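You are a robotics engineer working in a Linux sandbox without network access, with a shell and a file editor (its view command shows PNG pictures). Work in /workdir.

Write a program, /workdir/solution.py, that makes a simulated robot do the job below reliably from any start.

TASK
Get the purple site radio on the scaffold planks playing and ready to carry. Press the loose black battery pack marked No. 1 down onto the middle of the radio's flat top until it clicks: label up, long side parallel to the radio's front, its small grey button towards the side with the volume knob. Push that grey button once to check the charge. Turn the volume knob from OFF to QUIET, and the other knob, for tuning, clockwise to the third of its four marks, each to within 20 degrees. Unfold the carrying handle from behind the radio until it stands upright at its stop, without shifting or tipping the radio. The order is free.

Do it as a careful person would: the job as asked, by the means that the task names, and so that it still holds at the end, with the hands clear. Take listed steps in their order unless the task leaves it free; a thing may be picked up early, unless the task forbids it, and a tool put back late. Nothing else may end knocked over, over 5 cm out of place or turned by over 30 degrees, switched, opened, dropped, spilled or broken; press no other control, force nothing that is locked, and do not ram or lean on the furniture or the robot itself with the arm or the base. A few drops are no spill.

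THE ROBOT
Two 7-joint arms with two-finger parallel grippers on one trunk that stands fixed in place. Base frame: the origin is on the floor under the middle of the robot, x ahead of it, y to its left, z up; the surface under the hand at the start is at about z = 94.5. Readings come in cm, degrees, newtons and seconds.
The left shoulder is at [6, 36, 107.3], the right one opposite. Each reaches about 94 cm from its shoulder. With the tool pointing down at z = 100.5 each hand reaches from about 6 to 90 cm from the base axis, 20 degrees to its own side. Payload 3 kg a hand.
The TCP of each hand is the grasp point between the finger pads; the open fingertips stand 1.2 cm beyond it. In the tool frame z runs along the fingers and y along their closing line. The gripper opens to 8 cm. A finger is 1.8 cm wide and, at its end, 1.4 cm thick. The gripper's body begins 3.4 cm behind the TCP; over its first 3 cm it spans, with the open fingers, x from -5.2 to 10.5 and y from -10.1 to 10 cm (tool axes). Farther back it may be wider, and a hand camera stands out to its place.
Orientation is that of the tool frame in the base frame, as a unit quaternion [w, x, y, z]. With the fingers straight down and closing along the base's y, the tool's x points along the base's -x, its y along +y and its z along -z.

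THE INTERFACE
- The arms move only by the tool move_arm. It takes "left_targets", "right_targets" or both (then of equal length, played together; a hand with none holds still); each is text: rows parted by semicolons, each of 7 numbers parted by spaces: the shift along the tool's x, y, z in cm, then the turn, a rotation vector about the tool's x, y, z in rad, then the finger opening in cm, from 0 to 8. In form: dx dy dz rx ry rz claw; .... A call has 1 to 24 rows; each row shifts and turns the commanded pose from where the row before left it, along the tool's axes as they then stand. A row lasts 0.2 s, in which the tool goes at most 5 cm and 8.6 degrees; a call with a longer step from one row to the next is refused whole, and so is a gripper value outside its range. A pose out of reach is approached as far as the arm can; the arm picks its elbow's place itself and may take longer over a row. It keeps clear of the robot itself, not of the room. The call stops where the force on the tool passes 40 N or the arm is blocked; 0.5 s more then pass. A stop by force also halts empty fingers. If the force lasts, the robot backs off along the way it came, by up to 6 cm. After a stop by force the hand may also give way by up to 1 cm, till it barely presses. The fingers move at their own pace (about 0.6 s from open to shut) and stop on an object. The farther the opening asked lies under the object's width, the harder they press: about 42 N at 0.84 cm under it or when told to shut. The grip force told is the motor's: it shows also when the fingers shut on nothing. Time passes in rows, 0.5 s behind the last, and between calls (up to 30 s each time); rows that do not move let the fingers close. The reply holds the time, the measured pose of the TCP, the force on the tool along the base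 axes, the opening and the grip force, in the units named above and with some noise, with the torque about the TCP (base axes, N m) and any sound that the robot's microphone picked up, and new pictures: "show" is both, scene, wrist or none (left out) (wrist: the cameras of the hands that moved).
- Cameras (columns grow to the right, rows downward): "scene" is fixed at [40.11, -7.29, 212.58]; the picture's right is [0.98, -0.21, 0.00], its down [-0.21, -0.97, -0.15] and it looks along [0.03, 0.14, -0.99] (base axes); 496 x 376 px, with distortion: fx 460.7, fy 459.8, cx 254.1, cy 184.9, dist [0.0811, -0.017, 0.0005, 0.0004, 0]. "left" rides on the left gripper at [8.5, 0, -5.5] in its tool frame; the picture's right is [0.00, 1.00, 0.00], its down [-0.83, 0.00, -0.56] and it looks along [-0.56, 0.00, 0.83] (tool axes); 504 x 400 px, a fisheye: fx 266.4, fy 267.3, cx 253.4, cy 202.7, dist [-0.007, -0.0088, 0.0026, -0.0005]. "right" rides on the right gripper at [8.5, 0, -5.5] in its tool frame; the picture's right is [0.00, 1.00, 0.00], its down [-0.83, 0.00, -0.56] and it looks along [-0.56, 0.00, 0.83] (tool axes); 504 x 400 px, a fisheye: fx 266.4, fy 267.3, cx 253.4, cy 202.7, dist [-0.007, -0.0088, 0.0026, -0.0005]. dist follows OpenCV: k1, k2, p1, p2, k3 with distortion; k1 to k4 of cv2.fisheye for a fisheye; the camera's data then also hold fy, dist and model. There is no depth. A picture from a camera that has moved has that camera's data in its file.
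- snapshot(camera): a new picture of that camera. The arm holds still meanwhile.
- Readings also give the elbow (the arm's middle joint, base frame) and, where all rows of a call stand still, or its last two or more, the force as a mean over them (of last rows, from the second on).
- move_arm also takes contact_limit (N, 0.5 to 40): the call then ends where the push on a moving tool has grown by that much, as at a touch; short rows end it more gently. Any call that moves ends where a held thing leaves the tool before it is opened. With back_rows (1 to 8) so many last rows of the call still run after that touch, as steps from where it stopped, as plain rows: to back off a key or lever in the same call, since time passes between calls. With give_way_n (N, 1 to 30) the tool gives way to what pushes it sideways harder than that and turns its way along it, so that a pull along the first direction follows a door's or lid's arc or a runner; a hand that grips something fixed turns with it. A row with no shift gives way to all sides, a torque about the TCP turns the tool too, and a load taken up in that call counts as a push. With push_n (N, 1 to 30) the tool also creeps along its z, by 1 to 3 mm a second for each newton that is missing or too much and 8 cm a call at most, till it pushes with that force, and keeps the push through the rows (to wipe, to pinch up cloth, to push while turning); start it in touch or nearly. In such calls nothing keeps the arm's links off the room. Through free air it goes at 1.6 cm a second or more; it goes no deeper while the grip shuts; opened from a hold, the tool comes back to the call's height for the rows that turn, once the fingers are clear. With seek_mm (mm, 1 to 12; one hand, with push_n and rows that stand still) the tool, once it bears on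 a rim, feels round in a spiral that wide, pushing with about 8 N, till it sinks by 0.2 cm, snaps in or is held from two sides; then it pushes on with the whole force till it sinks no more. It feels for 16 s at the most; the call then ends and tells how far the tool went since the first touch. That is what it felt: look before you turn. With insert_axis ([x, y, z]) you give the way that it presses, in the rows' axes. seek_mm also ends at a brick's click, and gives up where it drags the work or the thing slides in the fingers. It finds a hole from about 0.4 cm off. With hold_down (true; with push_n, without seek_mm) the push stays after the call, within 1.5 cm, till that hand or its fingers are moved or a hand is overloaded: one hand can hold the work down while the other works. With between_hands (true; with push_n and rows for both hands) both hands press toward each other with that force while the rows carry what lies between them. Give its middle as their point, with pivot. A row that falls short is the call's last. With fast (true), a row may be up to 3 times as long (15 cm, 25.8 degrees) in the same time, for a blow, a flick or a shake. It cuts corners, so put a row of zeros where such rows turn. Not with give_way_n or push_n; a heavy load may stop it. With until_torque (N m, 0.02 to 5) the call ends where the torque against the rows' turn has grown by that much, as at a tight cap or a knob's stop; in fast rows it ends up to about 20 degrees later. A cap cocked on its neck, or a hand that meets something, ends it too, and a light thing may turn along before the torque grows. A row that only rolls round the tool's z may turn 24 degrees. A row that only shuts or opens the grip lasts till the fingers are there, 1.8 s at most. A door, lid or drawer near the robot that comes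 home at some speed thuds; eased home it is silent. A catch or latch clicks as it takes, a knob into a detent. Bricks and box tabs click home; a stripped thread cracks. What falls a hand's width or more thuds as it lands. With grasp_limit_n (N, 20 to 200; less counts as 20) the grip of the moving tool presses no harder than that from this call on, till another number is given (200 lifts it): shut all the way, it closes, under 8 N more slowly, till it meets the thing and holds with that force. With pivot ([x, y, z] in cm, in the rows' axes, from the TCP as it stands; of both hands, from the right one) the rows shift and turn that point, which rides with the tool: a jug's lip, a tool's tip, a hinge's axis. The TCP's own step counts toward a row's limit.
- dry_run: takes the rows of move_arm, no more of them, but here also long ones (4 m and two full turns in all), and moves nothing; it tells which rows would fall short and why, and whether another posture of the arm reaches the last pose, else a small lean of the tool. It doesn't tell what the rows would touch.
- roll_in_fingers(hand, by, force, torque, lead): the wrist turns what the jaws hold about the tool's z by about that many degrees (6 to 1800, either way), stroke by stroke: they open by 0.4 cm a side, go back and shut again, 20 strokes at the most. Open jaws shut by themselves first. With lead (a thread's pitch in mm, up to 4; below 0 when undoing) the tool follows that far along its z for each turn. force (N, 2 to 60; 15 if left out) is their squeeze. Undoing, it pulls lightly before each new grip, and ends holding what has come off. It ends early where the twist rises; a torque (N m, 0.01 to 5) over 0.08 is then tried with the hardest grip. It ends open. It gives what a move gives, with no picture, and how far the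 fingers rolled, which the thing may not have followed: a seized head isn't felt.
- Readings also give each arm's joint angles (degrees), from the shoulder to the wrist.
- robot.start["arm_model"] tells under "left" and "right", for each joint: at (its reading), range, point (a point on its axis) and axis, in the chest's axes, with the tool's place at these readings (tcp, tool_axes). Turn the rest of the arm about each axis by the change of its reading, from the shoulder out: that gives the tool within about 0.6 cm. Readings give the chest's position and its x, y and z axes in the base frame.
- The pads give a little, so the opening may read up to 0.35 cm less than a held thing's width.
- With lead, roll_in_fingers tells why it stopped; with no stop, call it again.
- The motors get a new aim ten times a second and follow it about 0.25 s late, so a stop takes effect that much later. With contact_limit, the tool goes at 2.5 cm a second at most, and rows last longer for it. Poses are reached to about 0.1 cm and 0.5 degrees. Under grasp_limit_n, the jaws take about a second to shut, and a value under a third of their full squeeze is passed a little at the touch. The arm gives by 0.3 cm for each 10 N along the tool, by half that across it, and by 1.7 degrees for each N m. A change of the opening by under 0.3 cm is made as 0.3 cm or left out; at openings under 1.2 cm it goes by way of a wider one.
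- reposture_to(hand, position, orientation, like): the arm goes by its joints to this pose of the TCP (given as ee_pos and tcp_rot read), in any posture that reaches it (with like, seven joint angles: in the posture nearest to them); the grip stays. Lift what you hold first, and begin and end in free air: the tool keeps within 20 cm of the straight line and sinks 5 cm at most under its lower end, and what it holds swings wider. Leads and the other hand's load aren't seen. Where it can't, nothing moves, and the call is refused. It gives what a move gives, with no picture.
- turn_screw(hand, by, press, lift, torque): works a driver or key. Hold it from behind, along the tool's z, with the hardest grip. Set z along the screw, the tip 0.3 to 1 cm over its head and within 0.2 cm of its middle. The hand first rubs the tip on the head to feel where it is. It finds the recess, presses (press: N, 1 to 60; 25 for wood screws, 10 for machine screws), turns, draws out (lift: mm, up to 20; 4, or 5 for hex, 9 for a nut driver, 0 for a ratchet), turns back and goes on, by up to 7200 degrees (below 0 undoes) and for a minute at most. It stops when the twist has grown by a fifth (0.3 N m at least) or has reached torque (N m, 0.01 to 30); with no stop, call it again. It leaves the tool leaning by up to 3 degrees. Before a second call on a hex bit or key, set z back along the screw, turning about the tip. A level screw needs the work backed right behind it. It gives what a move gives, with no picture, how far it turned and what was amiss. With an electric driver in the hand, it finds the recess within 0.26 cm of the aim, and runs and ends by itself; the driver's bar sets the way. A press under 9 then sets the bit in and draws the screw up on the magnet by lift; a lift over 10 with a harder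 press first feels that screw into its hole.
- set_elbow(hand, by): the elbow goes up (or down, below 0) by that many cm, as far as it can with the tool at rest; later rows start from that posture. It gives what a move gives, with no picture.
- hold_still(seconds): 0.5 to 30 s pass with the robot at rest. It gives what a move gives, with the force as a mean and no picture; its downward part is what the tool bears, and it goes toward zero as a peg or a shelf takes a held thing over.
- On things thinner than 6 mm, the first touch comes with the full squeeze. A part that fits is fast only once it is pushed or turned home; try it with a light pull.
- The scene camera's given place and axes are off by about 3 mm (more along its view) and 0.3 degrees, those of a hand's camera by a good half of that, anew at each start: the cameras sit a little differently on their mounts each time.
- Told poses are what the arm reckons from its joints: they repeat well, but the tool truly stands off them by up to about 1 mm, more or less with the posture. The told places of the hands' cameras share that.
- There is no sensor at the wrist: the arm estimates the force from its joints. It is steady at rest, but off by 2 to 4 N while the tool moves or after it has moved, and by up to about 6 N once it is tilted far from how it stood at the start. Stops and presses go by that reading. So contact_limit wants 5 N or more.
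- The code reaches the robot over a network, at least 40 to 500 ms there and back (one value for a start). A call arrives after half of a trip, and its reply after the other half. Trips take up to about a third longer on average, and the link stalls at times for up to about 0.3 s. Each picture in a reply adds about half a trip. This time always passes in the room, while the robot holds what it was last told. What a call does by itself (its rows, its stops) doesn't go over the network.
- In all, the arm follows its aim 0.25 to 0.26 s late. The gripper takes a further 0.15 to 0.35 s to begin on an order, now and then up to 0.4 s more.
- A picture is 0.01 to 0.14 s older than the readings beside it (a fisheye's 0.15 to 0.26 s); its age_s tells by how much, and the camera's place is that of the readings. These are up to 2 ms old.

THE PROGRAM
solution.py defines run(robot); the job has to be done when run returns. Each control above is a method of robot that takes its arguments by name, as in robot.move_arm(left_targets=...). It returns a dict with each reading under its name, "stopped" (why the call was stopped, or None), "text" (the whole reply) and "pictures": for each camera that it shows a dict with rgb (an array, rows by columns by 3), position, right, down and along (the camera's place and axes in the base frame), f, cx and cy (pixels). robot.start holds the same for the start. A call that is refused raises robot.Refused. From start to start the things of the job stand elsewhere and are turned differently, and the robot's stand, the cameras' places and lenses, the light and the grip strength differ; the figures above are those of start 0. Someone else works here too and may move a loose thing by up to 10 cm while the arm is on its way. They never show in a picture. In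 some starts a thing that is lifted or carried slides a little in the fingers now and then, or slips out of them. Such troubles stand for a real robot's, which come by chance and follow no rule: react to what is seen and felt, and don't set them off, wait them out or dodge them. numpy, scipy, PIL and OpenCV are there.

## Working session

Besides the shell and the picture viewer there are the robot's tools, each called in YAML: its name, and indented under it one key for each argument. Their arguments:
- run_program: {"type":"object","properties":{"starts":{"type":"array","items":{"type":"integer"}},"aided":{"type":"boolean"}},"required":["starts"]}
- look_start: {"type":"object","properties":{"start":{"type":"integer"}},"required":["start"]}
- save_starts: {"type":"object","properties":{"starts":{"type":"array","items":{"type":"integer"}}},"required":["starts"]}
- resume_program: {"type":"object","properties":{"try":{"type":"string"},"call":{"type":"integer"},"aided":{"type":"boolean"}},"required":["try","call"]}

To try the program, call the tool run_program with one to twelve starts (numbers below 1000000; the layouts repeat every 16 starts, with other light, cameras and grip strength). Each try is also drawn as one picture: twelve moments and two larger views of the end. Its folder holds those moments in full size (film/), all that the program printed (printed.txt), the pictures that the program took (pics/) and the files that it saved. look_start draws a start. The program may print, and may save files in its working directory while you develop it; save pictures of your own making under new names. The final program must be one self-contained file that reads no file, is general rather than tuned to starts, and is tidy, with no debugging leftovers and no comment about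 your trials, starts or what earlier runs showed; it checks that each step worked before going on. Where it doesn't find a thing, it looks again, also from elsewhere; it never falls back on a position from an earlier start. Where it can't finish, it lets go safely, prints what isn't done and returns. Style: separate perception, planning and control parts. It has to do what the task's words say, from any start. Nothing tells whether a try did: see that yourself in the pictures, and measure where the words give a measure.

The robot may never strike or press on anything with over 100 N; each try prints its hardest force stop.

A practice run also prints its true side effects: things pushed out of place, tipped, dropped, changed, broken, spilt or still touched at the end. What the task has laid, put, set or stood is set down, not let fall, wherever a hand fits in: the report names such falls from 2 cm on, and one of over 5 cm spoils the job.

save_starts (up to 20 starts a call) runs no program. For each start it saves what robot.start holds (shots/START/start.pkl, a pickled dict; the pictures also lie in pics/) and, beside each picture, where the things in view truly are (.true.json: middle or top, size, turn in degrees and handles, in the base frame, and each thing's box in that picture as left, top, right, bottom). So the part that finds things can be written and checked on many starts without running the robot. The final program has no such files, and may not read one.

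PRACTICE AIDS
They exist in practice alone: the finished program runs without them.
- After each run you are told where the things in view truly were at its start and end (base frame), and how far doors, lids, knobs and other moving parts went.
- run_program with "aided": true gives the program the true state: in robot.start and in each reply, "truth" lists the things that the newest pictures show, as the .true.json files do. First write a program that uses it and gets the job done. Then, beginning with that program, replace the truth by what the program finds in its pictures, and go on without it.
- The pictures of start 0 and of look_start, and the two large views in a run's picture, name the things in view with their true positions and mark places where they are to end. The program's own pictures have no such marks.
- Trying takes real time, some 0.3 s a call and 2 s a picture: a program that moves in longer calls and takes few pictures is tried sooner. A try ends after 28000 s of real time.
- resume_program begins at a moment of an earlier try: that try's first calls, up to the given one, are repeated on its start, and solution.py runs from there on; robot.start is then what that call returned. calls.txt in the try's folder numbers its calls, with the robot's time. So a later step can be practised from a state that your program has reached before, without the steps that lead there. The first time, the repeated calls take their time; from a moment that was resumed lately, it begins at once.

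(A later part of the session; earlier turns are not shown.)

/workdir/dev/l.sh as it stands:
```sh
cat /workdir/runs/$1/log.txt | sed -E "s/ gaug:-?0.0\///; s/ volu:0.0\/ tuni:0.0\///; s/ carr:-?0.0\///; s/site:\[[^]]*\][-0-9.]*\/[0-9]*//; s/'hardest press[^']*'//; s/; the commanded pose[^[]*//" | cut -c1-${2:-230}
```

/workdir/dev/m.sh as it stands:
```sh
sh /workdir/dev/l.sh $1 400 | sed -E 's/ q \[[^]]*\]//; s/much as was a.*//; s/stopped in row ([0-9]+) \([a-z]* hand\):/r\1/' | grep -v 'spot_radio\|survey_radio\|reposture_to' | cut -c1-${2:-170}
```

run_program:
  starts: [1009,1010,1011,1012,1013,1014,1015,1016,1017,1018]

```text
start 1009: the program ran to its end; ended at 466 s after 273 calls; force stops 0; side effects: none; picture: runs/046_start1009/film.png
truly, at the start (base frame, cm): site radio middle [52.5, 16.0, 108.3], turned -90.0 degrees; battery gauge button middle [46.0, -8.0, 100.7], slid to -0.0 (shut 0.0, open 0.3); radio volume knob middle [44.4, 21.0, 108.0], turned to 0.0 degrees (shut 0.0, open 180.0); radio tuning knob middle [44.4, 11.0, 108.0], turned to 0.0 degrees (shut 0.0, open 210.0); radio carrying handle middle [72.1, 16.0, 118.8], turned to -0.0 degrees (shut 0.0, open 90.0)
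truly, at the end (base frame, cm): site radio middle [52.3, 16.0, 108.3], turned -90.0 degrees; battery gauge button middle [50.7, 18.0, 126.9], slid to -0.0 (shut 0.0, open 0.3); radio volume knob middle [44.2, 21.0, 107.8], turned to 90.0 degrees (shut 0.0, open 180.0); radio tuning knob middle [44.2, 11.0, 107.8], turned to 139.9 degrees (shut 0.0, open 210.0); radio carrying handle middle [59.3, 16.0, 131.1], turned to 90.0 degrees (shut 0.0, open 90.0); battery pack middle [50.9, 16.0, 123.6], turned -87.0 degrees; screw gun bit middle [28.2, 42.8, 98.2], turned to -0.2 degrees (shut 0.0, open 360.0)
truly, parts that move: battery gauge button slides from 0 (shut) to 3 (open) mm: -0 at the start, -0 to 2.6 on the way, -0 at the end; radio volume knob turns from 0 (shut) to 180 (open) degrees: 0 at the start, 0 to 90.2 on the way, 90 at the end; radio tuning knob turns from 0 (shut) to 210 (open) degrees: 0 at the start, 0 to 139.9 on the way, 139.9 at the end; radio carrying handle turns from 0 (shut) to 90 (open) degrees: -0 at the start, -0 to 90 on the way, 90 at the end; screw gun bit turns from 0 (shut) to 360 (open) degrees: -0.2 at the start, -0.2 to -0.2 on the way, -0.2 at the end; laser pendulum switch turns from 0 (shut) to 60 (open) degrees: -0 at the start, -0 to -0 on the way, -0 at the end; screw gun trigger slides from 0 (shut) to 8 (open) mm: -0 at the start, -0 to -0 on the way, -0 at the end; bit case lid turns from 0 (shut) to 120 (open) degrees: -0 at the start, -0 to -0 on the way, -0 at the end

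start 1010: the program ran to its end; ended at 582 s after 283 calls; force stops 0; side effects: none; picture: runs/046_start1010/film.png
truly, at the start (base frame, cm): site radio middle [52.5, 16.0, 108.3], turned -90.0 degrees; battery gauge button middle [46.0, -8.0, 100.7], slid to -0.0 (shut 0.0, open 0.3); radio volume knob middle [44.4, 21.0, 108.0], turned to 0.0 degrees (shut 0.0, open 180.0); radio tuning knob middle [44.4, 11.0, 108.0], turned to 0.0 degrees (shut 0.0, open 210.0); radio carrying handle middle [72.1, 16.0, 118.8], turned to -0.0 degrees (shut 0.0, open 90.0)
truly, at the end (base frame, cm): site radio middle [52.3, 16.0, 108.3], turned -90.0 degrees; battery gauge button middle [50.8, 18.0, 126.9], slid to -0.0 (shut 0.0, open 0.3); radio volume knob middle [44.1, 21.0, 107.8], turned to 90.0 degrees (shut 0.0, open 180.0); radio tuning knob middle [44.1, 11.0, 107.8], turned to 140.0 degrees (shut 0.0, open 210.0); radio carrying handle middle [59.2, 16.0, 131.1], turned to 90.0 degrees (shut 0.0, open 90.0); battery pack middle [50.9, 16.0, 123.6], turned -91.0 degrees; screw gun bit middle [28.2, 42.8, 98.2], turned to -0.2 degrees (shut 0.0, open 360.0)
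truly, parts that move: battery gauge button slides from 0 (shut) to 3 (open) mm: -0 at the start, -0 to 1.8 on the way, -0 at the end; radio volume knob turns from 0 (shut) to 180 (open) degrees: 0 at the start, 0 to 90 on the way, 90 at the end; radio tuning knob turns from 0 (shut) to 210 (open) degrees: 0 at the start, 0 to 140 on the way, 140 at the end; radio carrying handle turns from 0 (shut) to 90 (open) degrees: -0 at the start, -0 to 90 on the way, 90 at the end; screw gun bit turns from 0 (shut) to 360 (open) degrees: -0.2 at the start, -0.2 to -0.2 on the way, -0.2 at the end; laser pendulum switch turns from 0 (shut) to 60 (open) degrees: -0 at the start, -0 to -0 on the way, -0 at the end; screw gun trigger slides from 0 (shut) to 8 (open) mm: -0 at the start, -0 to -0 on the way, -0 at the end; bit case lid turns from 0 (shut) to 120 (open) degrees: -0 at the start, -0 to -0 on the way, -0 at the end

start 1011: the program ran to its end; ended at 291 s after 170 calls; force stops 0; side effects: none; picture: runs/046_start1011/film.png
truly, at the start (base frame, cm): site radio middle [55.4, 18.9, 108.3], turned -87.0 degrees; battery gauge button middle [46.0, -8.0, 100.7], slid to -0.0 (shut 0.0, open 0.3); radio volume knob middle [47.0, 23.4, 108.0], turned to 0.0 degrees (shut 0.0, open 180.0); radio tuning knob middle [47.6, 13.4, 108.0], turned to 0.0 degrees (shut 0.0, open 210.0); radio carrying handle middle [75.0, 20.1, 118.8], turned to -0.0 degrees (shut 0.0, open 90.0)
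truly, at the end (base frame, cm): site radio middle [55.0, 18.9, 108.3], turned -86.0 degrees; battery gauge button middle [53.4, 20.8, 126.9], slid to -0.0 (shut 0.0, open 0.3); radio volume knob middle [46.5, 23.3, 107.8], turned to 90.1 degrees (shut 0.0, open 180.0); radio tuning knob middle [47.3, 13.3, 107.8], turned to 139.9 degrees (shut 0.0, open 210.0); radio carrying handle middle [62.0, 19.4, 131.1], turned to 90.0 degrees (shut 0.0, open 90.0); battery pack middle [53.6, 18.8, 123.6], turned -86.0 degrees; screw gun bit middle [28.2, 42.8, 98.2], turned to -0.2 degrees (shut 0.0, open 360.0)
truly, parts that move: battery gauge button slides from 0 (shut) to 3 (open) mm: -0 at the start, -0 to 2.5 on the way, -0 at the end; radio volume knob turns from 0 (shut) to 180 (open) degrees: 0 at the start, 0 to 90.5 on the way, 90.1 at the end; radio tuning knob turns from 0 (shut) to 210 (open) degrees: 0 at the start, 0 to 139.9 on the way, 139.9 at the end; radio carrying handle turns from 0 (shut) to 90 (open) degrees: -0 at the start, -0 to 90 on the way, 90 at the end; screw gun bit turns from 0 (shut) to 360 (open) degrees: -0.2 at the start, -0.2 to -0.2 on the way, -0.2 at the end; laser pendulum switch turns from 0 (shut) to 60 (open) degrees: -0 at the start, -0 to -0 on the way, -0 at the end; screw gun trigger slides from 0 (shut) to 8 (open) mm: -0 at the start, -0 to -0 on the way, -0 at the end; bit case lid turns from 0 (shut) to 120 (open) degrees: -0 at the start, -0 to -0 on the way, -0 at the end

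start 1012: the program ran to its end; ended at 1280 s after 774 calls; force stops 0; side effects: none; picture: runs/046_start1012/film.png
truly, at the start (base frame, cm): site radio middle [56.6, 1.0, 108.3], turned -90.0 degrees; battery gauge button middle [51.0, -23.0, 100.7], slid to -0.0 (shut 0.0, open 0.3); radio volume knob middle [48.5, 6.0, 108.0], turned to 0.0 degrees (shut 0.0, open 180.0); radio tuning knob middle [48.5, -4.0, 108.0], turned to 0.0 degrees (shut 0.0, open 210.0); radio carrying handle middle [76.2, 1.0, 118.8], turned to -0.0 degrees (shut 0.0, open 90.0)
truly, at the end (base frame, cm): site radio middle [56.6, 1.0, 108.3], turned -90.0 degrees; battery gauge button middle [55.4, 3.3, 126.9], slid to -0.0 (shut 0.0, open 0.3); radio volume knob middle [48.5, 6.0, 108.0], turned to 0.0 degrees (shut 0.0, open 180.0); radio tuning knob middle [48.5, -4.0, 108.0], turned to 0.0 degrees (shut 0.0, open 210.0); radio carrying handle middle [76.2, 1.0, 118.8], turned to -0.0 degrees (shut 0.0, open 90.0)
truly, parts that move: battery gauge button slides from 0 (shut) to 3 (open) mm: -0 at the start, -0 to -0 on the way, -0 at the end; radio volume knob turns from 0 (shut) to 180 (open) degrees: 0 at the start, 0 to 0 on the way, 0 at the end; radio tuning knob turns from 0 (shut) to 210 (open) degrees: 0 at the start, 0 to 0 on the way, 0 at the end; radio carrying handle turns from 0 (shut) to 90 (open) degrees: -0 at the start, -0 to -0 on the way, -0 at the end; laser pendulum switch turns from 0 (shut) to 60 (open) degrees: -0 at the start, -0 to -0 on the way, -0 at the end; screw gun bit turns from 0 (shut) to 360 (open) degrees: -0.2 at the start, -0.2 to -0.2 on the way, -0.2 at the end
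Not done: the battery pack is not fitted: the radio was not found
Not done: the charge is not checked: the radio was not found
Not done: the radio is not set and playing: the radio was not found
Not done: the handle is not raised: the radio was not found

start 1013: the program ran to its end; ended at 352 s after 185 calls; force stops 0; side effects: none; picture: runs/046_start1013/film.png
truly, at the start (base frame, cm): site radio middle [56.6, 11.3, 108.3], turned -90.0 degrees; radio volume knob middle [48.5, 16.3, 108.0], turned to 0.0 degrees (shut 0.0, open 180.0); radio tuning knob middle [48.5, 6.3, 108.0], turned to 0.0 degrees (shut 0.0, open 210.0); radio carrying handle middle [76.2, 11.3, 118.8], turned to -0.0 degrees (shut 0.0, open 90.0)
truly, at the end (base frame, cm): site radio middle [56.4, 11.3, 108.3], turned -90.0 degrees; battery gauge button middle [54.9, 13.3, 126.9], slid to -0.0 (shut 0.0, open 0.3); radio volume knob middle [48.3, 16.3, 107.8], turned to 90.1 degrees (shut 0.0, open 180.0); radio tuning knob middle [48.2, 6.3, 107.8], turned to 140.1 degrees (shut 0.0, open 210.0); radio carrying handle middle [63.4, 11.3, 131.1], turned to 90.0 degrees (shut 0.0, open 90.0); screw gun bit middle [28.2, 42.8, 98.2], turned to -0.2 degrees (shut 0.0, open 360.0)
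truly, parts that move: radio volume knob turns from 0 (shut) to 180 (open) degrees: 0 at the start, 0 to 90.4 on the way, 90.1 at the end; radio tuning knob turns from 0 (shut) to 210 (open) degrees: 0 at the start, 0 to 140.1 on the way, 140.1 at the end; radio carrying handle turns from 0 (shut) to 90 (open) degrees: -0 at the start, -0 to 90 on the way, 90 at the end; screw gun bit turns from 0 (shut) to 360 (open) degrees: -0.2 at the start, -0.2 to -0.2 on the way, -0.2 at the end; battery gauge button slides from 0 (shut) to 3 (open) mm: -0 at the start, -0 to 1.8 on the way, -0 at the end; laser pendulum switch turns from 0 (shut) to 60 (open) degrees: -0 at the start, -0 to -0 on the way, -0 at the end; screw gun trigger slides from 0 (shut) to 8 (open) mm: -0 at the start, -0 to -0 on the way, -0 at the end; bit case lid turns from 0 (shut) to 120 (open) degrees: -0 at the start, -0 to -0 on the way, -0 at the end

start 1014: the program ran to its end; ended at 334 s after 188 calls; force stops 0; side effects: none; picture: runs/046_start1014/film.png
truly, at the start (base frame, cm): site radio middle [51.2, 7.6, 108.3], turned -94.0 degrees; battery gauge button middle [51.0, -13.0, 100.7], slid to -0.0 (shut 0.0, open 0.3); radio volume knob middle [43.4, 13.1, 108.0], turned to 0.0 degrees (shut 0.0, open 180.0); radio tuning knob middle [42.8, 3.1, 108.0], turned to 0.0 degrees (shut 0.0, open 210.0); radio carrying handle middle [70.7, 6.3, 118.8], turned to -0.0 degrees (shut 0.0, open 90.0)
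truly, at the end (base frame, cm): site radio middle [50.9, 7.6, 108.3], turned -93.0 degrees; battery gauge button middle [49.6, 9.7, 126.9], slid to -0.0 (shut 0.0, open 0.3); radio volume knob middle [43.1, 13.1, 107.8], turned to 90.0 degrees (shut 0.0, open 180.0); radio tuning knob middle [42.5, 3.1, 107.8], turned to 140.1 degrees (shut 0.0, open 210.0); radio carrying handle middle [57.9, 7.2, 131.1], turned to 90.0 degrees (shut 0.0, open 90.0); screw gun bit middle [33.2, 37.8, 98.2], turned to -0.2 degrees (shut 0.0, open 360.0)
truly, parts that move: battery gauge button slides from 0 (shut) to 3 (open) mm: -0 at the start, -0 to 2.3 on the way, -0 at the end; radio volume knob turns from 0 (shut) to 180 (open) degrees: 0 at the start, 0 to 90.2 on the way, 90 at the end; radio tuning knob turns from 0 (shut) to 210 (open) degrees: 0 at the start, 0 to 140.1 on the way, 140.1 at the end; radio carrying handle turns from 0 (shut) to 90 (open) degrees: -0 at the start, -0 to 90 on the way, 90 at the end; screw gun bit turns from 0 (shut) to 360 (open) degrees: -0.2 at the start, -0.2 to -0.2 on the way, -0.2 at the end; laser pendulum switch turns from 0 (shut) to 60 (open) degrees: -0 at the start, -0 to -0 on the way, -0 at the end; screw gun trigger slides from 0 (shut) to 8 (open) mm: -0 at the start, -0 to -0 on the way, -0 at the end; bit case lid turns from 0 (shut) to 120 (open) degrees: -0 at the start, -0 to -0 on the way, -0 at the end

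start 1015: the program ran to its end; ended at 367 s after 193 calls; force stops 0; side effects: none; picture: runs/046_start1015/film.png
truly, at the start (base frame, cm): site radio middle [56.6, 13.4, 108.3], turned -90.0 degrees; battery gauge button middle [46.0, -8.0, 100.7], slid to -0.0 (shut 0.0, open 0.3); radio volume knob middle [48.5, 18.4, 108.0], turned to 0.0 degrees (shut 0.0, open 180.0); radio tuning knob middle [48.5, 8.4, 108.0], turned to 0.0 degrees (shut 0.0, open 210.0); radio carrying handle middle [76.2, 13.4, 118.8], turned to -0.0 degrees (shut 0.0, open 90.0)
truly, at the end (base frame, cm): site radio middle [56.3, 13.4, 108.3], turned -90.0 degrees; battery gauge button middle [54.9, 15.4, 126.9], slid to -0.0 (shut 0.0, open 0.3); radio volume knob middle [48.1, 18.4, 107.8], turned to 90.0 degrees (shut 0.0, open 180.0); radio tuning knob middle [48.2, 8.4, 107.8], turned to 139.9 degrees (shut 0.0, open 210.0); radio carrying handle middle [63.3, 13.5, 131.1], turned to 90.0 degrees (shut 0.0, open 90.0); screw gun bit middle [28.2, 42.8, 98.2], turned to -0.2 degrees (shut 0.0, open 360.0)
truly, parts that move: battery gauge button slides from 0 (shut) to 3 (open) mm: -0 at the start, -0 to 2.3 on the way, -0 at the end; radio volume knob turns from 0 (shut) to 180 (open) degrees: 0 at the start, 0 to 90.3 on the way, 90 at the end; radio tuning knob turns from 0 (shut) to 210 (open) degrees: 0 at the start, 0 to 139.9 on the way, 139.9 at the end; radio carrying handle turns from 0 (shut) to 90 (open) degrees: -0 at the start, -0 to 90 on the way, 90 at the end; screw gun bit turns from 0 (shut) to 360 (open) degrees: -0.2 at the start, -0.2 to -0.2 on the way, -0.2 at the end; laser pendulum switch turns from 0 (shut) to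 60 (open) degrees: -0 at the start, -0 to -0 on the way, -0 at the end; screw gun trigger slides from 0 (shut) to 8 (open) mm: -0 at the start, -0 to -0 on the way, -0 at the end; bit case lid turns from 0 (shut) to 120 (open) degrees: -0 at the start, -0 to -0 on the way, -0 at the end

start 1016: the program ran to its end; ended at 312 s after 181 calls; force stops 0; side effects: none; picture: runs/046_start1016/film.png
truly, at the start (base frame, cm): site radio middle [46.9, -3.8, 108.3], turned -88.0 degrees; battery gauge button middle [46.0, -28.0, 100.7], slid to -0.0 (shut 0.0, open 0.3); radio volume knob middle [38.6, 0.9, 108.0], turned to 0.0 degrees (shut 0.0, open 180.0); radio tuning knob middle [39.0, -9.0, 108.0], turned to 0.0 degrees (shut 0.0, open 210.0); radio carrying handle middle [66.5, -3.1, 118.8], turned to -0.0 degrees (shut 0.0, open 90.0)
truly, at the end (base frame, cm): site radio middle [46.7, -3.8, 108.3], turned -88.0 degrees; battery gauge button middle [45.2, -1.9, 126.9], slid to -0.0 (shut 0.0, open 0.3); radio volume knob middle [38.4, 0.8, 107.8], turned to 90.0 degrees (shut 0.0, open 180.0); radio tuning knob middle [38.8, -9.2, 107.8], turned to 139.8 degrees (shut 0.0, open 210.0); radio carrying handle middle [53.7, -3.6, 131.1], turned to 90.0 degrees (shut 0.0, open 90.0); battery pack middle [37.2, 46.7, 98.1], turned -155.0 degrees
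truly, parts that move: battery gauge button slides from 0 (shut) to 3 (open) mm: -0 at the start, -0 to 2.3 on the way, -0 at the end; radio volume knob turns from 0 (shut) to 180 (open) degrees: 0 at the start, 0 to 90.2 on the way, 90 at the end; radio tuning knob turns from 0 (shut) to 210 (open) degrees: 0 at the start, 0 to 139.8 on the way, 139.8 at the end; radio carrying handle turns from 0 (shut) to 90 (open) degrees: -0 at the start, -0 to 90 on the way, 90 at the end; laser pendulum switch turns from 0 (shut) to 60 (open) degrees: -0 at the start, -0 to -0 on the way, -0 at the end; screw gun bit turns from 0 (shut) to 360 (open) degrees: -0.2 at the start, -0.2 to -0.2 on the way, -0.2 at the end; screw gun trigger slides from 0 (shut) to 8 (open) mm: -0 at the start, -0 to -0 on the way, -0 at the end; bit case lid turns from 0 (shut) to 120 (open) degrees: -0 at the start, -0 to -0 on the way, -0 at the end

start 1017: the program ran to its end; ended at 337 s after 177 calls; force stops 1, the hardest at 40 N; side effects: none; picture: runs/046_start1017/film.png
truly, at the start (base frame, cm): site radio middle [52.7, 11.0, 108.3], turned -90.0 degrees; battery gauge button middle [51.0, -13.0, 100.7], slid to -0.0 (shut 0.0, open 0.3); radio volume knob middle [44.6, 16.0, 108.0], turned to 0.0 degrees (shut 0.0, open 180.0); radio tuning knob middle [44.6, 6.0, 108.0], turned to 0.0 degrees (shut 0.0, open 210.0); radio carrying handle middle [72.3, 11.0, 118.8], turned to -0.0 degrees (shut 0.0, open 90.0)
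truly, at the end (base frame, cm): site radio middle [52.5, 11.0, 108.3], turned -90.0 degrees; battery gauge button middle [51.0, 13.0, 126.9], slid to -0.0 (shut 0.0, open 0.3); radio volume knob middle [44.3, 16.0, 107.8], turned to 90.0 degrees (shut 0.0, open 180.0); radio tuning knob middle [44.3, 6.0, 107.8], turned to 140.0 degrees (shut 0.0, open 210.0); radio carrying handle middle [59.4, 11.0, 131.1], turned to 90.0 degrees (shut 0.0, open 90.0); screw gun bit middle [33.2, 37.8, 98.2], turned to -0.2 degrees (shut 0.0, open 360.0); battery pack middle [51.1, 11.0, 123.6], turned -90.0 degrees
truly, parts that move: battery gauge button slides from 0 (shut) to 3 (open) mm: -0 at the start, -0 to 1.8 on the way, -0 at the end; radio volume knob turns from 0 (shut) to 180 (open) degrees: 0 at the start, 0 to 90.5 on the way, 90 at the end; radio tuning knob turns from 0 (shut) to 210 (open) degrees: 0 at the start, 0 to 140 on the way, 140 at the end; radio carrying handle turns from 0 (shut) to 90 (open) degrees: -0 at the start, -0 to 90 on the way, 90 at the end; screw gun bit turns from 0 (shut) to 360 (open) degrees: -0.2 at the start, -0.2 to -0.2 on the way, -0.2 at the end; laser pendulum switch turns from 0 (shut) to 60 (open) degrees: -0 at the start, -0 to -0 on the way, -0 at the end; bit case lid turns from 0 (shut) to 120 (open) degrees: -0 at the start, -0 to -0 on the way, -0 at the end

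start 1018: the program ran to its end; ended at 363 s after 198 calls; force stops 0; side effects: none; picture: runs/046_start1018/film.png
truly, at the start (base frame, cm): site radio middle [51.6, 17.1, 108.3], turned -92.0 degrees; battery gauge button middle [46.0, -3.0, 100.7], slid to -0.0 (shut 0.0, open 0.3); radio volume knob middle [43.6, 22.4, 108.0], turned to 0.0 degrees (shut 0.0, open 180.0); radio tuning knob middle [43.3, 12.4, 108.0], turned to 0.0 degrees (shut 0.0, open 210.0); radio carrying handle middle [71.2, 16.6, 118.8], turned to -0.0 degrees (shut 0.0, open 90.0)
truly, at the end (base frame, cm): site radio middle [51.4, 17.1, 108.3], turned -92.0 degrees; battery gauge button middle [50.0, 19.2, 126.9], slid to -0.0 (shut 0.0, open 0.3); radio volume knob middle [43.4, 22.4, 107.8], turned to 90.1 degrees (shut 0.0, open 180.0); radio tuning knob middle [43.1, 12.4, 107.8], turned to 140.0 degrees (shut 0.0, open 210.0); radio carrying handle middle [58.3, 16.9, 131.1], turned to 90.0 degrees (shut 0.0, open 90.0); battery pack middle [50.0, 17.2, 123.6], turned -92.0 degrees; screw gun bit middle [28.2, 47.8, 98.2], turned to -0.2 degrees (shut 0.0, open 360.0); steel straightedge middle [26.8, -50.0, 96.2], turned 0.0 degrees
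truly, parts that move: battery gauge button slides from 0 (shut) to 3 (open) mm: -0 at the start, -0 to 2.6 on the way, -0 at the end; radio volume knob turns from 0 (shut) to 180 (open) degrees: 0 at the start, 0 to 90.6 on the way, 90.1 at the end; radio tuning knob turns from 0 (shut) to 210 (open) degrees: 0 at the start, 0 to 140 on the way, 140 at the end; radio carrying handle turns from 0 (shut) to 90 (open) degrees: -0 at the start, -0 to 90 on the way, 90 at the end; screw gun bit turns from 0 (shut) to 360 (open) degrees: -0.2 at the start, -0.2 to -0.2 on the way, -0.2 at the end; laser pendulum switch turns from 0 (shut) to 60 (open) degrees: -0 at the start, -0 to -0 on the way, -0 at the end; bit case lid turns from 0 (shut) to 120 (open) degrees: -0 at the start, -0 to -0 on the way, -0 at the end
```

```bash
cd /workdir/dev; sh l.sh 046_start1012 400 | sed -E 's/ q \[[^]]*\]//' | cut -c1-150 | sed -n 1,190p
```

```text
#1 l 9  > 2.5 [23.96, 41.96, 140.01] F [0.5, 1.1, -1.3] w 8.01 g 0.0  
#2 l 1 reposture_to > 3.9 [23.95, 41.98, 140.01] F [-0.4, 2.9, -0.2] w 8.01 g 0.1  
#3 r 9  > 6.4 [23.99, -42.04, 139.94] F [0.1, 0.7, 0.6] w 8.01 g 0.0  
#4 r 1 reposture_to > 7.8 [24.03, -42.02, 139.97] F [-1.9, 1.1, 2.6] w 8.01 g 0.0  
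#6 snap 0 scene search_pictures 
    spot_radio <[ 57.8   0.  120.7] 0.0>
#7 l 15  > 13.2 [59.06, 0.04, 134.19] F [-0.4, 0.3, 0.0] w 8.01 g 0.1  
#9 snap 1 left survey_radio 
    spot_radio <[ 57.4   0.8 120.7] 0.0>
    locate <[ 57.46   0.98 120.8 ] -0.2>
#10 l 14  > 17.9 [57.43, 0.72, 134.2] F [-1.4, 1.6, -2.1] w 8.01 g 0.1  
#12 snap 2 left survey_radio 
    spot_radio <[ 57.82   1.18 120.7 ] -3.0>
    locate <[ 57.76   0.91 120.8 ] -0.1>
#13 l 14  > 22.8 [24.11, 42.04, 140.14] F [0.3, 0.6, -1.5] w 8.01 g 0.0  
#14 l 1 reposture_to > 24.2 [24.03, 41.97, 139.98] F [-1.9, 1.6, -0.3] w 8.01 g 0.2  
#16 snap 3 scene search_pictures 
    spot_pack 0.83 <[ 52.65 -23.1  100.3 ] 0.0>
    spot_pack 0.46 <[ 65.7   11.74 126.6 ] 176.0>
#17 r 14  > 29.4 [52.59, -23.0, 134.26] F [-0.8, 0.1, 1.5] w 8.01 g 0.1  
#19 snap 4 right see_pack 
    spot_pack 0.88 <[ 53.15 -23.   100.3 ] 0.0>
    locate <[ 53.07 -23.03 100.31] 0.2>
#20 r 14  > 34.1 [53.11, -23.16, 134.15] F [-0.3, 0.4, 0.5] w 8.01 g 0.0  
#22 snap 5 right see_pack 
    spot_pack 0.85 <[ 52.97 -23.18 100.31] 0.0>
    locate <[ 52.94 -23.06 100.32] 0.2>
#23 r 14  > 38.9 [52.95, -22.02, 134.1] F [-0.4, 0.8, 0.4] w 8.01 g 0.1  
#24 r 14  > 42.3 [52.89, -21.95, 107.97] F [-0.4, 0.6, 2.2] w 8.01 g 0.0  
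#25 r 3  > 43.5 [53.0, -22.09, 107.89] F [-0.6, 1.4, 1.4] w 8.01 g 0.0  
#27 snap 6 right see_pack 
    spot_pack 0.84 <[ 53.04 -22.81 100.32] -2.0>
    locate <[ 53.03 -22.82 100.26] 0.1>
#28 r 19 {'contact_limit': 6} > 49.3 [52.9, -21.87, 102.54] F [-1.1, -0.6, 1.5] w 6.99 g 0.0  
#29 r 12 {'contact_limit': 6} > 51.9 [52.95, -21.89, 101.81] F [-0.4, -0.1, 1.3] w 6.99 g 0.0 stopped in row 10 (right hand): CONTACT much as was  
#30 r 4 {'push_n': 11} > 53.4 [53.0, -21.9, 101.79] F [-1.0, -3.3, 8.5] w 6.97 g 0.0  
#31 r 7 {'push_n': 11} > 55.4 [52.97, -23.66, 101.8] F [-1.3, 7.8, 18.3] w 6.99 g 0.1  
#32 r 5  > 57.0 [52.92, -23.85, 107.04] F [-1.1, 1.3, -0.2] w 6.99 g 0.0  
#33 r 20  > 61.6 [57.03, -25.18, 134.24] F [-1.8, 0.3, 1.6] w 6.99 g 0.1  
#34 r 11  > 64.4 [56.95, -25.07, 112.3] F [0.1, 1.9, 2.5] w 8.01 g 0.0  
#35 r 3  > 65.6 [56.94, -25.06, 112.21] F [-0.4, 1.6, 2.7] w 8.01 g 0.0  
#37 snap 7 right see_pack 
    spot_pack 0.80 <[ 53.13 -24.47 100.26] 0.0>
    locate <[ 53.14 -24.44 100.22] -0.1>
#38 r 3  > 68.4 [53.15, -24.54, 102.51] F [-0.4, 0.5, 3.5] w 8.01 g 0.0  
#39 r 14 {'contact_limit': 8} > 71.8 [53.15, -24.37, 98.52] F [-1.8, -1.3, 2.8] w 8.01 g 0.2  
#40 r 1 {'grasp_limit_n': 200} > 73.7 [53.16, -24.33, 98.53] F [-2.0, -1.0, 3.8] w 7.2 g 25.0  
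#41 r 3  > 74.9 [53.1, -24.48, 101.55] F [-0.3, 0.7, -4.5] w 7.2 g 25.0  
#42 r 19  > 79.3 [55.92, -4.07, 127.85] F [-0.3, 0.5, -3.6] w 7.2 g 24.7  
#43 r 24 {'contact_limit': 6} > 84.7 [55.96, -4.07, 125.04] F [-1.3, -0.3, -4.6] w 7.2 g 25.2  
#44 r 24 {'contact_limit': 6} > 86.6 [55.97, -4.11, 124.72] F [-1.6, 1.5, -3.7] w 7.2 g 25.6 stopped in row 6 (right hand): CONTACT much as was a 
#45 r 4 {'push_n': 12} > 88.0 [56.01, -4.09, 124.71] F [0.7, 0.9, 5.8] w 7.2 g 24.9  
#46 r 3  > 89.2 [56.01, -4.09, 124.7] F [-0.4, 0.8, 5.8] w 7.2 g 24.7  
#47 r 1  > 90.0 [56.0, -4.09, 124.69] F [-0.7, -1.8, 4.8] w 7.2 g 25.1  
#48 r 3  > 91.2 [55.99, -4.09, 124.68] F [-0.9, 0.0, 3.8] w 7.2 g 25.2  
#49 r 1  > 92.8 [55.99, -4.08, 124.68] F [0.3, 0.0, 1.5] w 8.01 g 0.1  
#50 r 5  > 94.4 [55.25, -4.07, 128.81] F [0.1, 1.5, 1.0] w 8.01 g 0.1  
#51 r 4  > 95.8 [47.16, -16.07, 130.84] F [0.9, 0.1, 1.0] w 8.01 g 0.0  
#52 r 4  > 97.2 [46.71, -16.16, 133.75] F [-0.3, 0.7, -0.1] w 8.01 g 0.0  
#53 r 10  > 100.0 [23.96, -41.93, 139.94] F [0.3, 1.5, 1.6] w 8.01 g 0.0  
#54 r 1 reposture_to > 101.2 [23.99, -42.02, 140.02] F [-0.5, 1.3, -0.2] w 8.01 g 0.0  
#56 snap 8 scene search_pictures 
    spot_pack 0.73 <[ 57.35  -1.15 100.3 ] 0.0>
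    spot_pack 0.85 <[ 55.61  -4.34 126.6 ] 0.0>
    spot_pack 0.52 <[ 58.24  -6.16 101.7 ] 0.0>
    spot_pack 0.26 <[ 33.3    4.01 100.8 ] 88.0>
#57 l 15  > 107.0 [55.63, -4.3, 134.13] F [-0.3, 0.3, -0.5] w 8.01 g 0.0  
#59 snap 9 left see_pack 
    spot_pack 0.68 <[ 55.76  -4.09 126.6 ] 0.0>
    locate <[ 55.67  -4.14 126.59] -0.2>
    follow <[ 57.76   0.92 120.83] -0.2>
#60 l 1  > 109.2 [55.67, -4.1, 134.24] F [0.2, 2.1, -1.2] w 8.01 g 0.0  
#61 l 3  > 110.4 [55.74, -4.18, 134.18] F [-1.5, 0.9, -1.2] w 8.01 g 0.1  
#63 snap 10 left see_pack 
    spot_pack 0.68 <[ 55.72  -4.04 126.59] 0.0>
    locate <[ 55.69  -4.1  126.58] -0.1>
    follow <[ 57.79   0.93 120.85] -0.1>
#64 l 2  > 113.0 [55.68, -4.12, 128.92] F [0.6, 1.0, -1.8] w 8.01 g 0.1  
#65 l 14 {'contact_limit': 8} > 116.4 [55.63, -4.08, 124.88] F [-1.5, 1.4, -1.0] w 8.01 g 0.0  
#66 l 1 {'grasp_limit_n': 200} > 118.1 [55.62, -4.08, 124.89] F [-0.5, -0.4, -1.3] w 7.2 g 24.8  
#67 l 19  > 123.3 [55.43, 0.95, 126.94] F [-0.8, 1.2, -0.4] w 7.33 g 24.6  
#68 l 1  > 124.1 [55.45, 1.09, 126.99] F [-0.8, 1.5, -1.1] w 7.33 g 24.5  
#69 l 1  > 124.9 [55.3, 0.96, 126.99] F [-2.1, 0.8, -1.5] w 7.33 g 24.4  
#70 l 1  > 125.7 [55.43, 1.01, 126.94] F [-0.8, 1.9, -2.2] w 7.33 g 24.9  
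#71 l 24 {'contact_limit': 6} > 127.8 [55.41, 1.06, 126.73] F [-1.0, 2.6, -0.7] w 7.31 g 24.1 stopped in row 8 (left hand): CONTACT much as was as 
TROUBLE the pack has slid in the fingers
#72 l 23 {'contact_limit': 6} > 129.5 [55.39, 1.05, 126.7] F [-1.5, 1.2, 1.7] w 7.31 g 24.6 stopped in row 5 (left hand): CONTACT much as was as 
#73 l 4 {'push_n': 12} > 130.9 [55.38, 1.05, 126.7] F [-0.7, 1.6, 12.3] w 7.31 g 24.4  
#74 l 3  > 132.1 [55.38, 1.05, 126.7] F [-0.8, 1.3, 12.4] w 7.31 g 24.1  
#75 l 2  > 133.1 [55.39, 1.05, 126.7] F [-0.1, 1.8, 4.9] w 7.31 g 24.0  
#76 l 3  > 134.3 [55.39, 1.05, 126.7] F [-0.3, 2.0, 5.8] w 7.31 g 24.2  
#77 l 1  > 135.1 [55.41, 1.05, 126.69] F [0.7, 0.1, 2.7] w 7.31 g 24.4  
#78 l 3  > 136.3 [55.43, 1.05, 126.69] F [-0.5, 2.6, 2.5] w 7.28 g 23.9  
#79 l 1  > 138.2 [55.42, 1.03, 126.34] F [-1.3, 0.7, 1.0] w 8.01 g 0.1  
#80 l 5  > 139.8 [55.4, 1.04, 130.81] F [-0.6, 0.6, -2.2] w 8.01 g 0.1  
#81 l 4  > 141.2 [55.38, 1.04, 133.81] F [-1.5, 0.5, -0.9] w 8.01 g 0.0  
#82 l 14  > 145.4 [24.26, 42.06, 140.01] F [-0.7, -0.1, 0.0] w 8.01 g 0.1  
#83 l 1 reposture_to > 147.7 [24.01, 41.98, 140.02] F [0.1, 1.6, -0.7] w 8.01 g 0.1  
#85 snap 11 scene search_pictures 
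    spot_radio <[ 57.8   0.  120.7] 0.0>
#86 l 15  > 152.9 [59.33, 0.22, 134.33] F [-1.6, -0.7, -0.5] w 8.01 g 0.1  
#88 snap 12 left survey_radio 
    spot_radio <[ 57.76   0.8  120.7 ] 3.0>
    locate <[ 57.78   0.9  120.79] -0.0>
#89 l 13  > 157.4 [57.78, 0.85, 134.19] F [-2.1, 0.6, -1.2] w 8.01 g 0.1  
#91 snap 13 left survey_radio 
    spot_radio None
#92 l 14  > 162.3 [23.83, 41.83, 140.13] F [-0.8, -0.4, -0.6] w 8.01 g 0.0  
#93 l 1 reposture_to > 163.7 [23.98, 41.99, 140.02] F [-1.2, 0.5, -1.5] w 8.01 g 0.1  
#94 r 9  > 166.3 [48.0, -22.0, 141.71] F [-0.7, 0.6, 0.8] w 8.01 g 0.2  
#96 snap 14 right search_pictures 
    spot_radio None
#97 r 9  > 170.3 [23.98, -41.94, 140.06] F [-0.9, -0.4, 1.6] w 8.01 g 0.0  
#98 l 12  > 173.5 [39.87, 0.0, 141.68] F [-0.9, 1.4, -0.8] w 8.01 g 0.1  
#100 snap 15 left search_pictures 
    spot_radio <[ 51.45   0.99 120.7 ] -3.0>
#101 l 6  > 176.7 [52.84, 0.82, 134.16] F [-0.9, 1.0, -1.0] w 8.01 g 0.0  
#103 snap 16 left survey_radio 
    spot_radio None
#104 l 8  > 180.4 [47.86, 22.03, 141.66] F [-1.4, 0.6, -1.2] w 8.01 g 0.0  
#106 snap 17 left search_pictures 
    spot_radio None
#107 l 9  > 184.4 [23.97, 41.96, 139.97] F [-0.8, 1.3, -0.6] w 8.01 g 0.0  
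#108 l 1 reposture_to > 185.6 [23.99, 41.95, 139.97] F [0.7, 0.8, -2.1] w 8.01 g 0.0  
#109 r 12  > 188.7 [62.02, -28.14, 141.66] F [-0.8, 0.1, 1.1] w 8.01 g 0.1  
#111 snap 18 right search_pictures 
    spot_radio <[ 57.39  -7.89 120.7 ] -6.0>
#112 r 12  > 193.3 [23.92, -41.84, 139.78] F [0.8, 0.5, 1.5] w 8.01 g 0.1  
#113 l 16  > 197.3 [58.69, -8.01, 134.33] F [-1.5, 0.2, -1.3] w 8.01 g 0.1  
#115 snap 19 left survey_radio 
    spot_radio None
#116 l 12  > 201.6 [62.06, 28.05, 141.73] F [-0.4, -0.1, -1.4] w 8.01 g 0.2  
#118 snap 20 left search_pictures 
    spot_radio None
TROUBLE the radio was not found
#119 l 12  > 206.2 [23.99, 41.84, 139.99] F [-0.7, 0.4, -0.9] w 8.01 g 0.1  
#120 l 1 reposture_to > 207.4 [23.94, 41.98, 140.01] F [-1.3, 1.2, -0.1] w 8.01 g 0.0  
#122 snap 21 scene search_pictures 
    spot_radio <[ 57.8   0.  120.7] 0.0>
#123 l 15  > 212.5 [59.29, 0.02, 134.18] F [-1.3, -0.3, -0.9] w 8.01 g 0.1  
#125 snap 22 left survey_radio 
    spot_radio <[ 57.76   0.8  120.7 ] 3.0>
    locate <[ 57.79   0.89 120.77] -0.1>
#126 l 13  > 217.0 [57.76, 0.88, 134.32] F [-1.4, 1.0, -1.1] w 8.01 g 0.0  
#128 snap 23 left survey_radio 
    spot_radio None
#129 l 14  > 221.7 [23.92, 42.04, 139.84] F [-0.9, 0.8, -0.4] w 8.01 g 0.0  
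#130 l 1 reposture_to > 223.1 [24.03, 41.99, 140.0] F [-1.9, 0.7, -1.9] w 8.01 g 0.0  
#131 r 9  > 225.5 [47.89, -21.88, 141.59] F [-0.3, 1.3, 0.9] w 8.01 g 0.1  
#133 snap 24 right search_pictures 
    spot_radio None
#134 r 9  > 229.5 [24.02, -42.0, 140.02] F [-0.3, 1.1, 2.8] w 8.01 g 0.1  
#135 l 12  > 232.7 [40.03, -0.02, 141.44] F [-0.8, 2.7, 0.2] w 8.01 g 0.0  
#137 snap 25 left search_pictures 
    spot_radio <[ 51.45   0.99 120.7 ] -3.0>
#138 l 6  > 236.1 [52.72, 0.9, 134.28] F [-0.4, 1.1, -1.0] w 8.01 g 0.0  
#140 snap 26 left survey_radio 
    spot_radio None
#141 l 8  > 239.6 [48.0, 21.97, 141.73] F [-0.5, 1.4, 0.1] w 8.01 g 0.1  
#143 snap 27 left search_pictures 
    spot_radio None
#144 l 9  > 243.6 [24.06, 42.03, 139.92] F [-1.4, 0.4, -1.5] w 8.01 g 0.1  
#145 l 1 reposture_to > 244.8 [23.97, 42.01, 140.03] F [-0.2, 1.1, -1.5] w 8.01 g 0.1  
#146 r 12  > 247.9 [62.08, -28.06, 141.62] F [1.0, 0.7, 0.9] w 8.01 g 0.0  
#148 snap 28 right search_pictures 
    spot_radio <[ 57.39  -7.89 120.7 ] -6.0>
#149 r 12  > 252.5 [23.96, -42.03, 139.99] F [0.4, 0.5, 0.5] w 8.01 g 0.1  
#150 l 16  > 256.4 [58.7, -7.88, 133.92] F [-1.1, 0.4, -1.3] w 8.01 g 0.0  
#152 snap 29 left survey_radio 
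    spot_radio None
#153 l 12  > 260.9 [61.88, 27.95, 141.71] F [-0.3, 1.1, 0.3] w 8.01 g 0.0  
#155 snap 30 left search_pictures 
    spot_radio None
TROUBLE the radio was not found
#156 l 11  > 265.3 [24.07, 41.95, 139.95] F [0.2, 0.2, -0.9] w 8.01 g 0.1  
#157 l 1 reposture_to > 266.4 [24.0, 42.01, 140.03] F [-0.1, 2.7, -1.5] w 8.01 g 0.1  
#159 snap 31 scene search_pictures 
    spot_radio <[ 57.8   0.  120.7] 0.0>
#160 l 15  > 271.8 [58.84, -0.19, 134.16] F [-0.3, 0.8, 0.1] w 8.01 g 0.1  
#162 snap 32 left survey_radio 
    spot_radio <[ 57.76   0.8  120.7 ] 3.0>
    locate <[ 57.75   0.91 120.78] -0.1>
#163 l 13  > 276.2 [57.83, 0.87, 134.1] F [-0.3, 0.7, -1.3] w 8.01 g 0.2  
#165 snap 33 left survey_radio 
    spot_radio None
#166 l 14  > 281.0 [23.86, 41.88, 140.13] F [-1.1, -0.4, -0.8] w 8.01 g 0.0  
#167 l 1 reposture_to > 282.4 [24.03, 41.97, 140.01] F [-0.4, 0.3, -0.8] w 8.01 g 0.1  
#168 r 9  > 284.8 [48.1, -21.97, 141.55] F [-1.4, -0.7, 2.2] w 8.01 g 0.1  
#170 snap 34 right search_pictures 
    spot_radio None
```

```bash
cd /workdir/dev; for r in 046_start1009 046_start1010 046_start1013 046_start1015 046_start1017; do echo == $r; sh l.sh $r 400 | sed -E 's/ q \[[^]]*\]//; s/much as was a.*//; s/stopped in row ([0-9]+) \([a-z]* hand\):/r\1/' | grep -A4 "grasp_limit_n': 200\|force on" | cut -c1-150;  grep TROUBLE ../runs/$r/log.txt | cut -c1-150; done
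```

```text
== 046_start1009
#39 r 1 {'grasp_limit_n': 200} > 71.0 [48.19, -9.54, 98.47] F [-2.9, -2.0, 1.5] w 7.2 g 43.3  
#40 r 3  > 72.2 [48.29, -9.55, 101.52] F [-1.6, -0.7, -8.2] w 7.2 g 42.8  
#41 r 19  > 76.6 [52.22, 11.11, 127.69] F [-2.6, -0.7, -5.7] w 7.2 g 42.7  
#42 r 24 {'contact_limit': 6} > 82.0 [52.28, 11.1, 124.77] F [-1.9, 0.0, -4.7] w 7.2 g 43.2  
#43 r 23 {'contact_limit': 6} > 83.7 [52.3, 11.12, 124.69] F [-2.2, -1.0, -3.8] w 7.2 g 42.9 r6 CONTACT 
--
#62 l 1 {'grasp_limit_n': 200} > 112.1 [52.22, 11.14, 124.86] F [-0.5, 2.5, 1.9] w 7.2 g 42.9  
#63 l 20  > 117.5 [51.42, 16.05, 126.81] F [-0.1, 0.3, -0.4] w 7.34 g 40.1  
#64 l 1  > 119.0 [51.31, 16.11, 127.16] F [-3.3, 0.1, 3.3] w 7.31 g 39.2  
#65 l 1  > 119.8 [51.31, 16.12, 127.15] F [-3.0, 0.5, 9.6] w 7.31 g 39.3  
#66 l 1  > 120.6 [51.38, 16.07, 127.13] F [-4.0, 1.4, 14.4] w 7.31 g 38.3  
TROUBLE the pack has slid in the fingers
TROUBLE the radio was not found
== 046_start1010
#41 r 1 {'grasp_limit_n': 200} > 85.0 [48.16, -9.35, 98.49] F [-0.9, -1.2, 1.0] w 7.2 g 22.8  
#42 r 3  > 86.5 [48.17, -9.36, 101.45] F [0.1, -1.1, -7.2] w 7.2 g 23.5  
#43 r 18  > 89.7 [48.5, -7.45, 130.77] F [0.1, 0.8, -0.3] w 0.0 g 17.7 r11 the held thing left the tool['heard: click, thud']
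TROUBLE the right hand did not get where it was sent (r11 the held thing left the tool
TROUBLE the pack is not in the fingers
--
#73 r 1 {'grasp_limit_n': 200} > 147.1 [47.64, -9.37, 98.59] F [0.1, -1.2, 0.9] w 7.2 g 23.0  
#74 r 3  > 149.3 [47.75, -9.4, 101.52] F [0.7, -0.7, -6.3] w 7.16 g 23.7  
#75 r 18  > 152.3 [47.94, -8.19, 130.85] F [1.2, -1.0, -0.3] w 2.2 g 0.0 r11 the held thing left the tool['heard: thud, click']
TROUBLE the right hand did not get where it was sent (r11 the held thing left the tool
TROUBLE the pack is not in the fingers
--
#116 r 1 {'grasp_limit_n': 200} > 238.3 [48.27, -9.59, 98.59] F [-1.1, -1.7, 0.8] w 7.2 g 23.1  
#117 r 3  > 239.8 [48.26, -9.59, 101.56] F [0.7, -0.2, -8.2] w 7.2 g 22.9  
#118 r 19  > 243.2 [49.33, -3.92, 130.8] F [0.2, -0.5, 0.4] w 0.0 g 16.5 r12 the held thing left the tool['heard: click, thud']
TROUBLE the right hand did not get where it was sent (r12 the held thing left the tool
TROUBLE the pack is not in the fingers
--
#149 r 1 {'grasp_limit_n': 200} > 302.3 [51.68, -13.04, 98.57] F [-1.2, -0.6, 0.9] w 7.2 g 22.9  
#150 r 4  > 304.0 [51.67, -13.06, 101.58] F [0.9, -0.9, -6.8] w 7.2 g 23.2  
#151 r 20  > 308.9 [51.87, 11.02, 127.79] F [0.6, 0.5, -5.4] w 7.2 g 22.1  
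#152 r 24 {'contact_limit': 6} > 314.6 [51.98, 11.01, 124.8] F [1.2, 0.3, -6.5] w 7.2 g 22.7  
#153 r 24 {'contact_limit': 6} > 316.3 [51.99, 11.0, 124.76] F [0.5, -0.7, -4.5] w 7.2 g 23.0 r4 CONTACT 
--
#175 l 1 {'grasp_limit_n': 200} > 356.6 [51.87, 10.83, 124.78] F [-0.7, 0.2, 0.7] w 7.2 g 23.1  
#176 l 20  > 361.5 [51.44, 15.95, 126.91] F [-2.0, -0.4, -7.4] w 7.2 g 23.0  
#177 l 1  > 362.6 [51.29, 15.89, 126.8] F [0.0, -0.6, -6.9] w 7.2 g 23.1  
#178 l 24 {'contact_limit': 6} > 367.2 [51.27, 15.95, 125.03] F [0.3, 2.5, -4.4] w 7.2 g 22.8 r19 CONTACT 
#179 l 15 {'push_n': 30} > 371.1 [51.21, 16.03, 124.82] F [-4.0, 5.4, 22.5] w 7.2 g 23.3  ['heard: snap']
TROUBLE the right hand did not get where it was sent (stopped in row 11 (right hand): the held thing left the tool; the commanded pose is now the meas
TROUBLE the pack is not in the fingers
TROUBLE the right hand did not get where it was sent (stopped in row 11 (right hand): the held thing left the tool; the commanded pose is now the meas
TROUBLE the pack is not in the fingers
TROUBLE the right hand did not get where it was sent (stopped in row 12 (right hand): the held thing left the tool; the commanded pose is now the meas
TROUBLE the pack is not in the fingers
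== 046_start1013
#49 r 1 {'grasp_limit_n': 200} > 95.0 [48.27, -14.08, 98.61] F [-3.6, -2.5, 0.3] w 7.2 g 30.7  
#50 r 3  > 97.1 [48.29, -14.03, 101.46] F [-1.1, -1.1, -5.9] w 7.2 g 31.2  
#51 r 19  > 102.3 [55.96, 6.44, 127.73] F [-0.7, 1.3, -4.2] w 7.2 g 31.4  
#52 r 24 {'contact_limit': 6} > 107.8 [56.0, 6.36, 124.91] F [-1.9, -0.9, -5.4] w 7.2 g 31.1  
#53 r 23 {'contact_limit': 6} > 109.4 [56.06, 6.38, 124.81] F [-0.7, -1.1, -5.8] w 7.2 g 31.2 r4 CONTACT 
--
#74 l 1 {'grasp_limit_n': 200} > 142.6 [55.88, 6.41, 124.65] F [0.4, -0.9, 1.3] w 7.2 g 31.3  
#75 l 20  > 147.4 [55.34, 11.44, 126.7] F [-0.4, 0.3, -5.2] w 7.2 g 30.9  
#76 l 1  > 148.3 [55.35, 11.44, 126.69] F [-0.4, 0.3, -5.2] w 7.2 g 31.0  
#77 l 24 {'contact_limit': 6} > 153.1 [55.41, 11.43, 124.84] F [0.5, 0.8, -4.7] w 7.2 g 30.6 r21 CONTACT 
#78 l 15 {'push_n': 30} > 156.8 [55.22, 11.42, 124.68] F [-3.2, 0.9, 24.4] w 7.2 g 31.1  ['heard: snap']
== 046_start1015
#55 r 1 {'grasp_limit_n': 200} > 110.3 [48.14, -11.69, 98.49] F [-0.8, 0.5, 0.2] w 7.21 g 23.2  
#56 r 4  > 111.8 [48.2, -11.7, 101.55] F [0.1, 1.9, -7.2] w 7.21 g 22.9  
#57 r 20  > 116.7 [56.05, 8.64, 127.72] F [-0.8, 0.2, -6.8] w 7.21 g 22.8  
#58 r 24 {'contact_limit': 6} > 122.2 [56.09, 8.64, 124.86] F [0.4, 2.6, -5.3] w 7.21 g 22.7  
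#59 r 23 {'contact_limit': 6} > 123.9 [56.11, 8.63, 124.74] F [-0.4, 2.1, -5.6] w 7.21 g 22.3 r5 CONTACT 
--
#81 l 1 {'grasp_limit_n': 200} > 157.3 [55.92, 8.75, 124.85] F [-0.3, 1.6, 0.5] w 7.21 g 23.1  
#82 l 20  > 162.0 [55.42, 13.57, 126.81] F [0.4, 0.2, -6.4] w 7.21 g 23.1  
#83 l 1  > 162.9 [55.4, 13.49, 126.8] F [0.2, 0.8, -6.6] w 7.21 g 22.4  
#84 l 24 {'contact_limit': 6} > 167.4 [55.41, 13.52, 125.07] F [0.5, 0.1, -3.3] w 7.21 g 22.6 r19 CONTACT 
#85 l 15 {'push_n': 30} > 171.1 [55.25, 13.56, 124.89] F [-3.1, 3.7, 25.2] w 7.21 g 22.7  ['heard: snap']
== 046_start1017
#29 r 4 {'push_n': 11} > 54.9 [52.92, -11.92, 101.84] F [-0.2, 0.7, 0.3] w 7.0 g 0.1 r1 the force on the tool passed its limit at 40 N (t 
#30 r 7 {'push_n': 11} > 57.1 [53.15, -13.56, 101.8] F [4.0, 12.0, 19.2] w 6.99 g 0.1  
#31 r 5  > 58.8 [52.9, -13.85, 107.15] F [-0.4, 2.0, 0.8] w 7.0 g 0.0  
#32 r 20  > 63.6 [56.94, -15.12, 134.03] F [0.1, 0.3, -0.3] w 7.0 g 0.0  
#33 r 11  > 66.7 [56.85, -15.17, 112.29] F [-0.4, 1.5, 0.3] w 7.99 g 0.0  
--
#40 r 1 {'grasp_limit_n': 200} > 77.5 [53.13, -14.47, 98.53] F [-1.3, 0.6, -1.5] w 7.2 g 30.2  
#41 r 4  > 79.7 [53.28, -14.53, 101.51] F [-0.8, 1.4, -1.1] w 7.17 g 29.8  
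#42 r 19  > 84.2 [52.18, 6.08, 127.95] F [-1.2, 0.2, -7.6] w 7.17 g 30.1  
#43 r 24 {'contact_limit': 6} > 86.1 [52.24, 6.05, 127.76] F [-1.1, 1.2, -5.8] w 7.17 g 29.7 r6 CONTACT 
#44 r 4 {'push_n': 12} > 87.6 [52.25, 6.05, 127.75] F [-3.4, 1.0, 5.1] w 7.17 g 29.9  
--
#65 l 1 {'grasp_limit_n': 200} > 121.9 [52.14, 6.03, 124.88] F [-0.7, -0.5, 1.2] w 7.2 g 29.8  
#66 l 19  > 126.4 [51.51, 10.96, 126.94] F [-0.2, -0.9, -4.9] w 7.2 g 29.5  
#67 l 1  > 127.3 [51.55, 11.03, 126.95] F [0.1, -1.0, -5.7] w 7.2 g 29.6  
#68 l 24 {'contact_limit': 6} > 132.1 [51.56, 11.05, 125.07] F [1.8, 0.7, -5.5] w 7.2 g 30.1 r20 CONTACT 
#69 l 15 {'push_n': 30} > 135.8 [51.43, 11.04, 124.9] F [-4.2, 0.7, 24.3] w 7.2 g 30.5  ['heard: snap']
```

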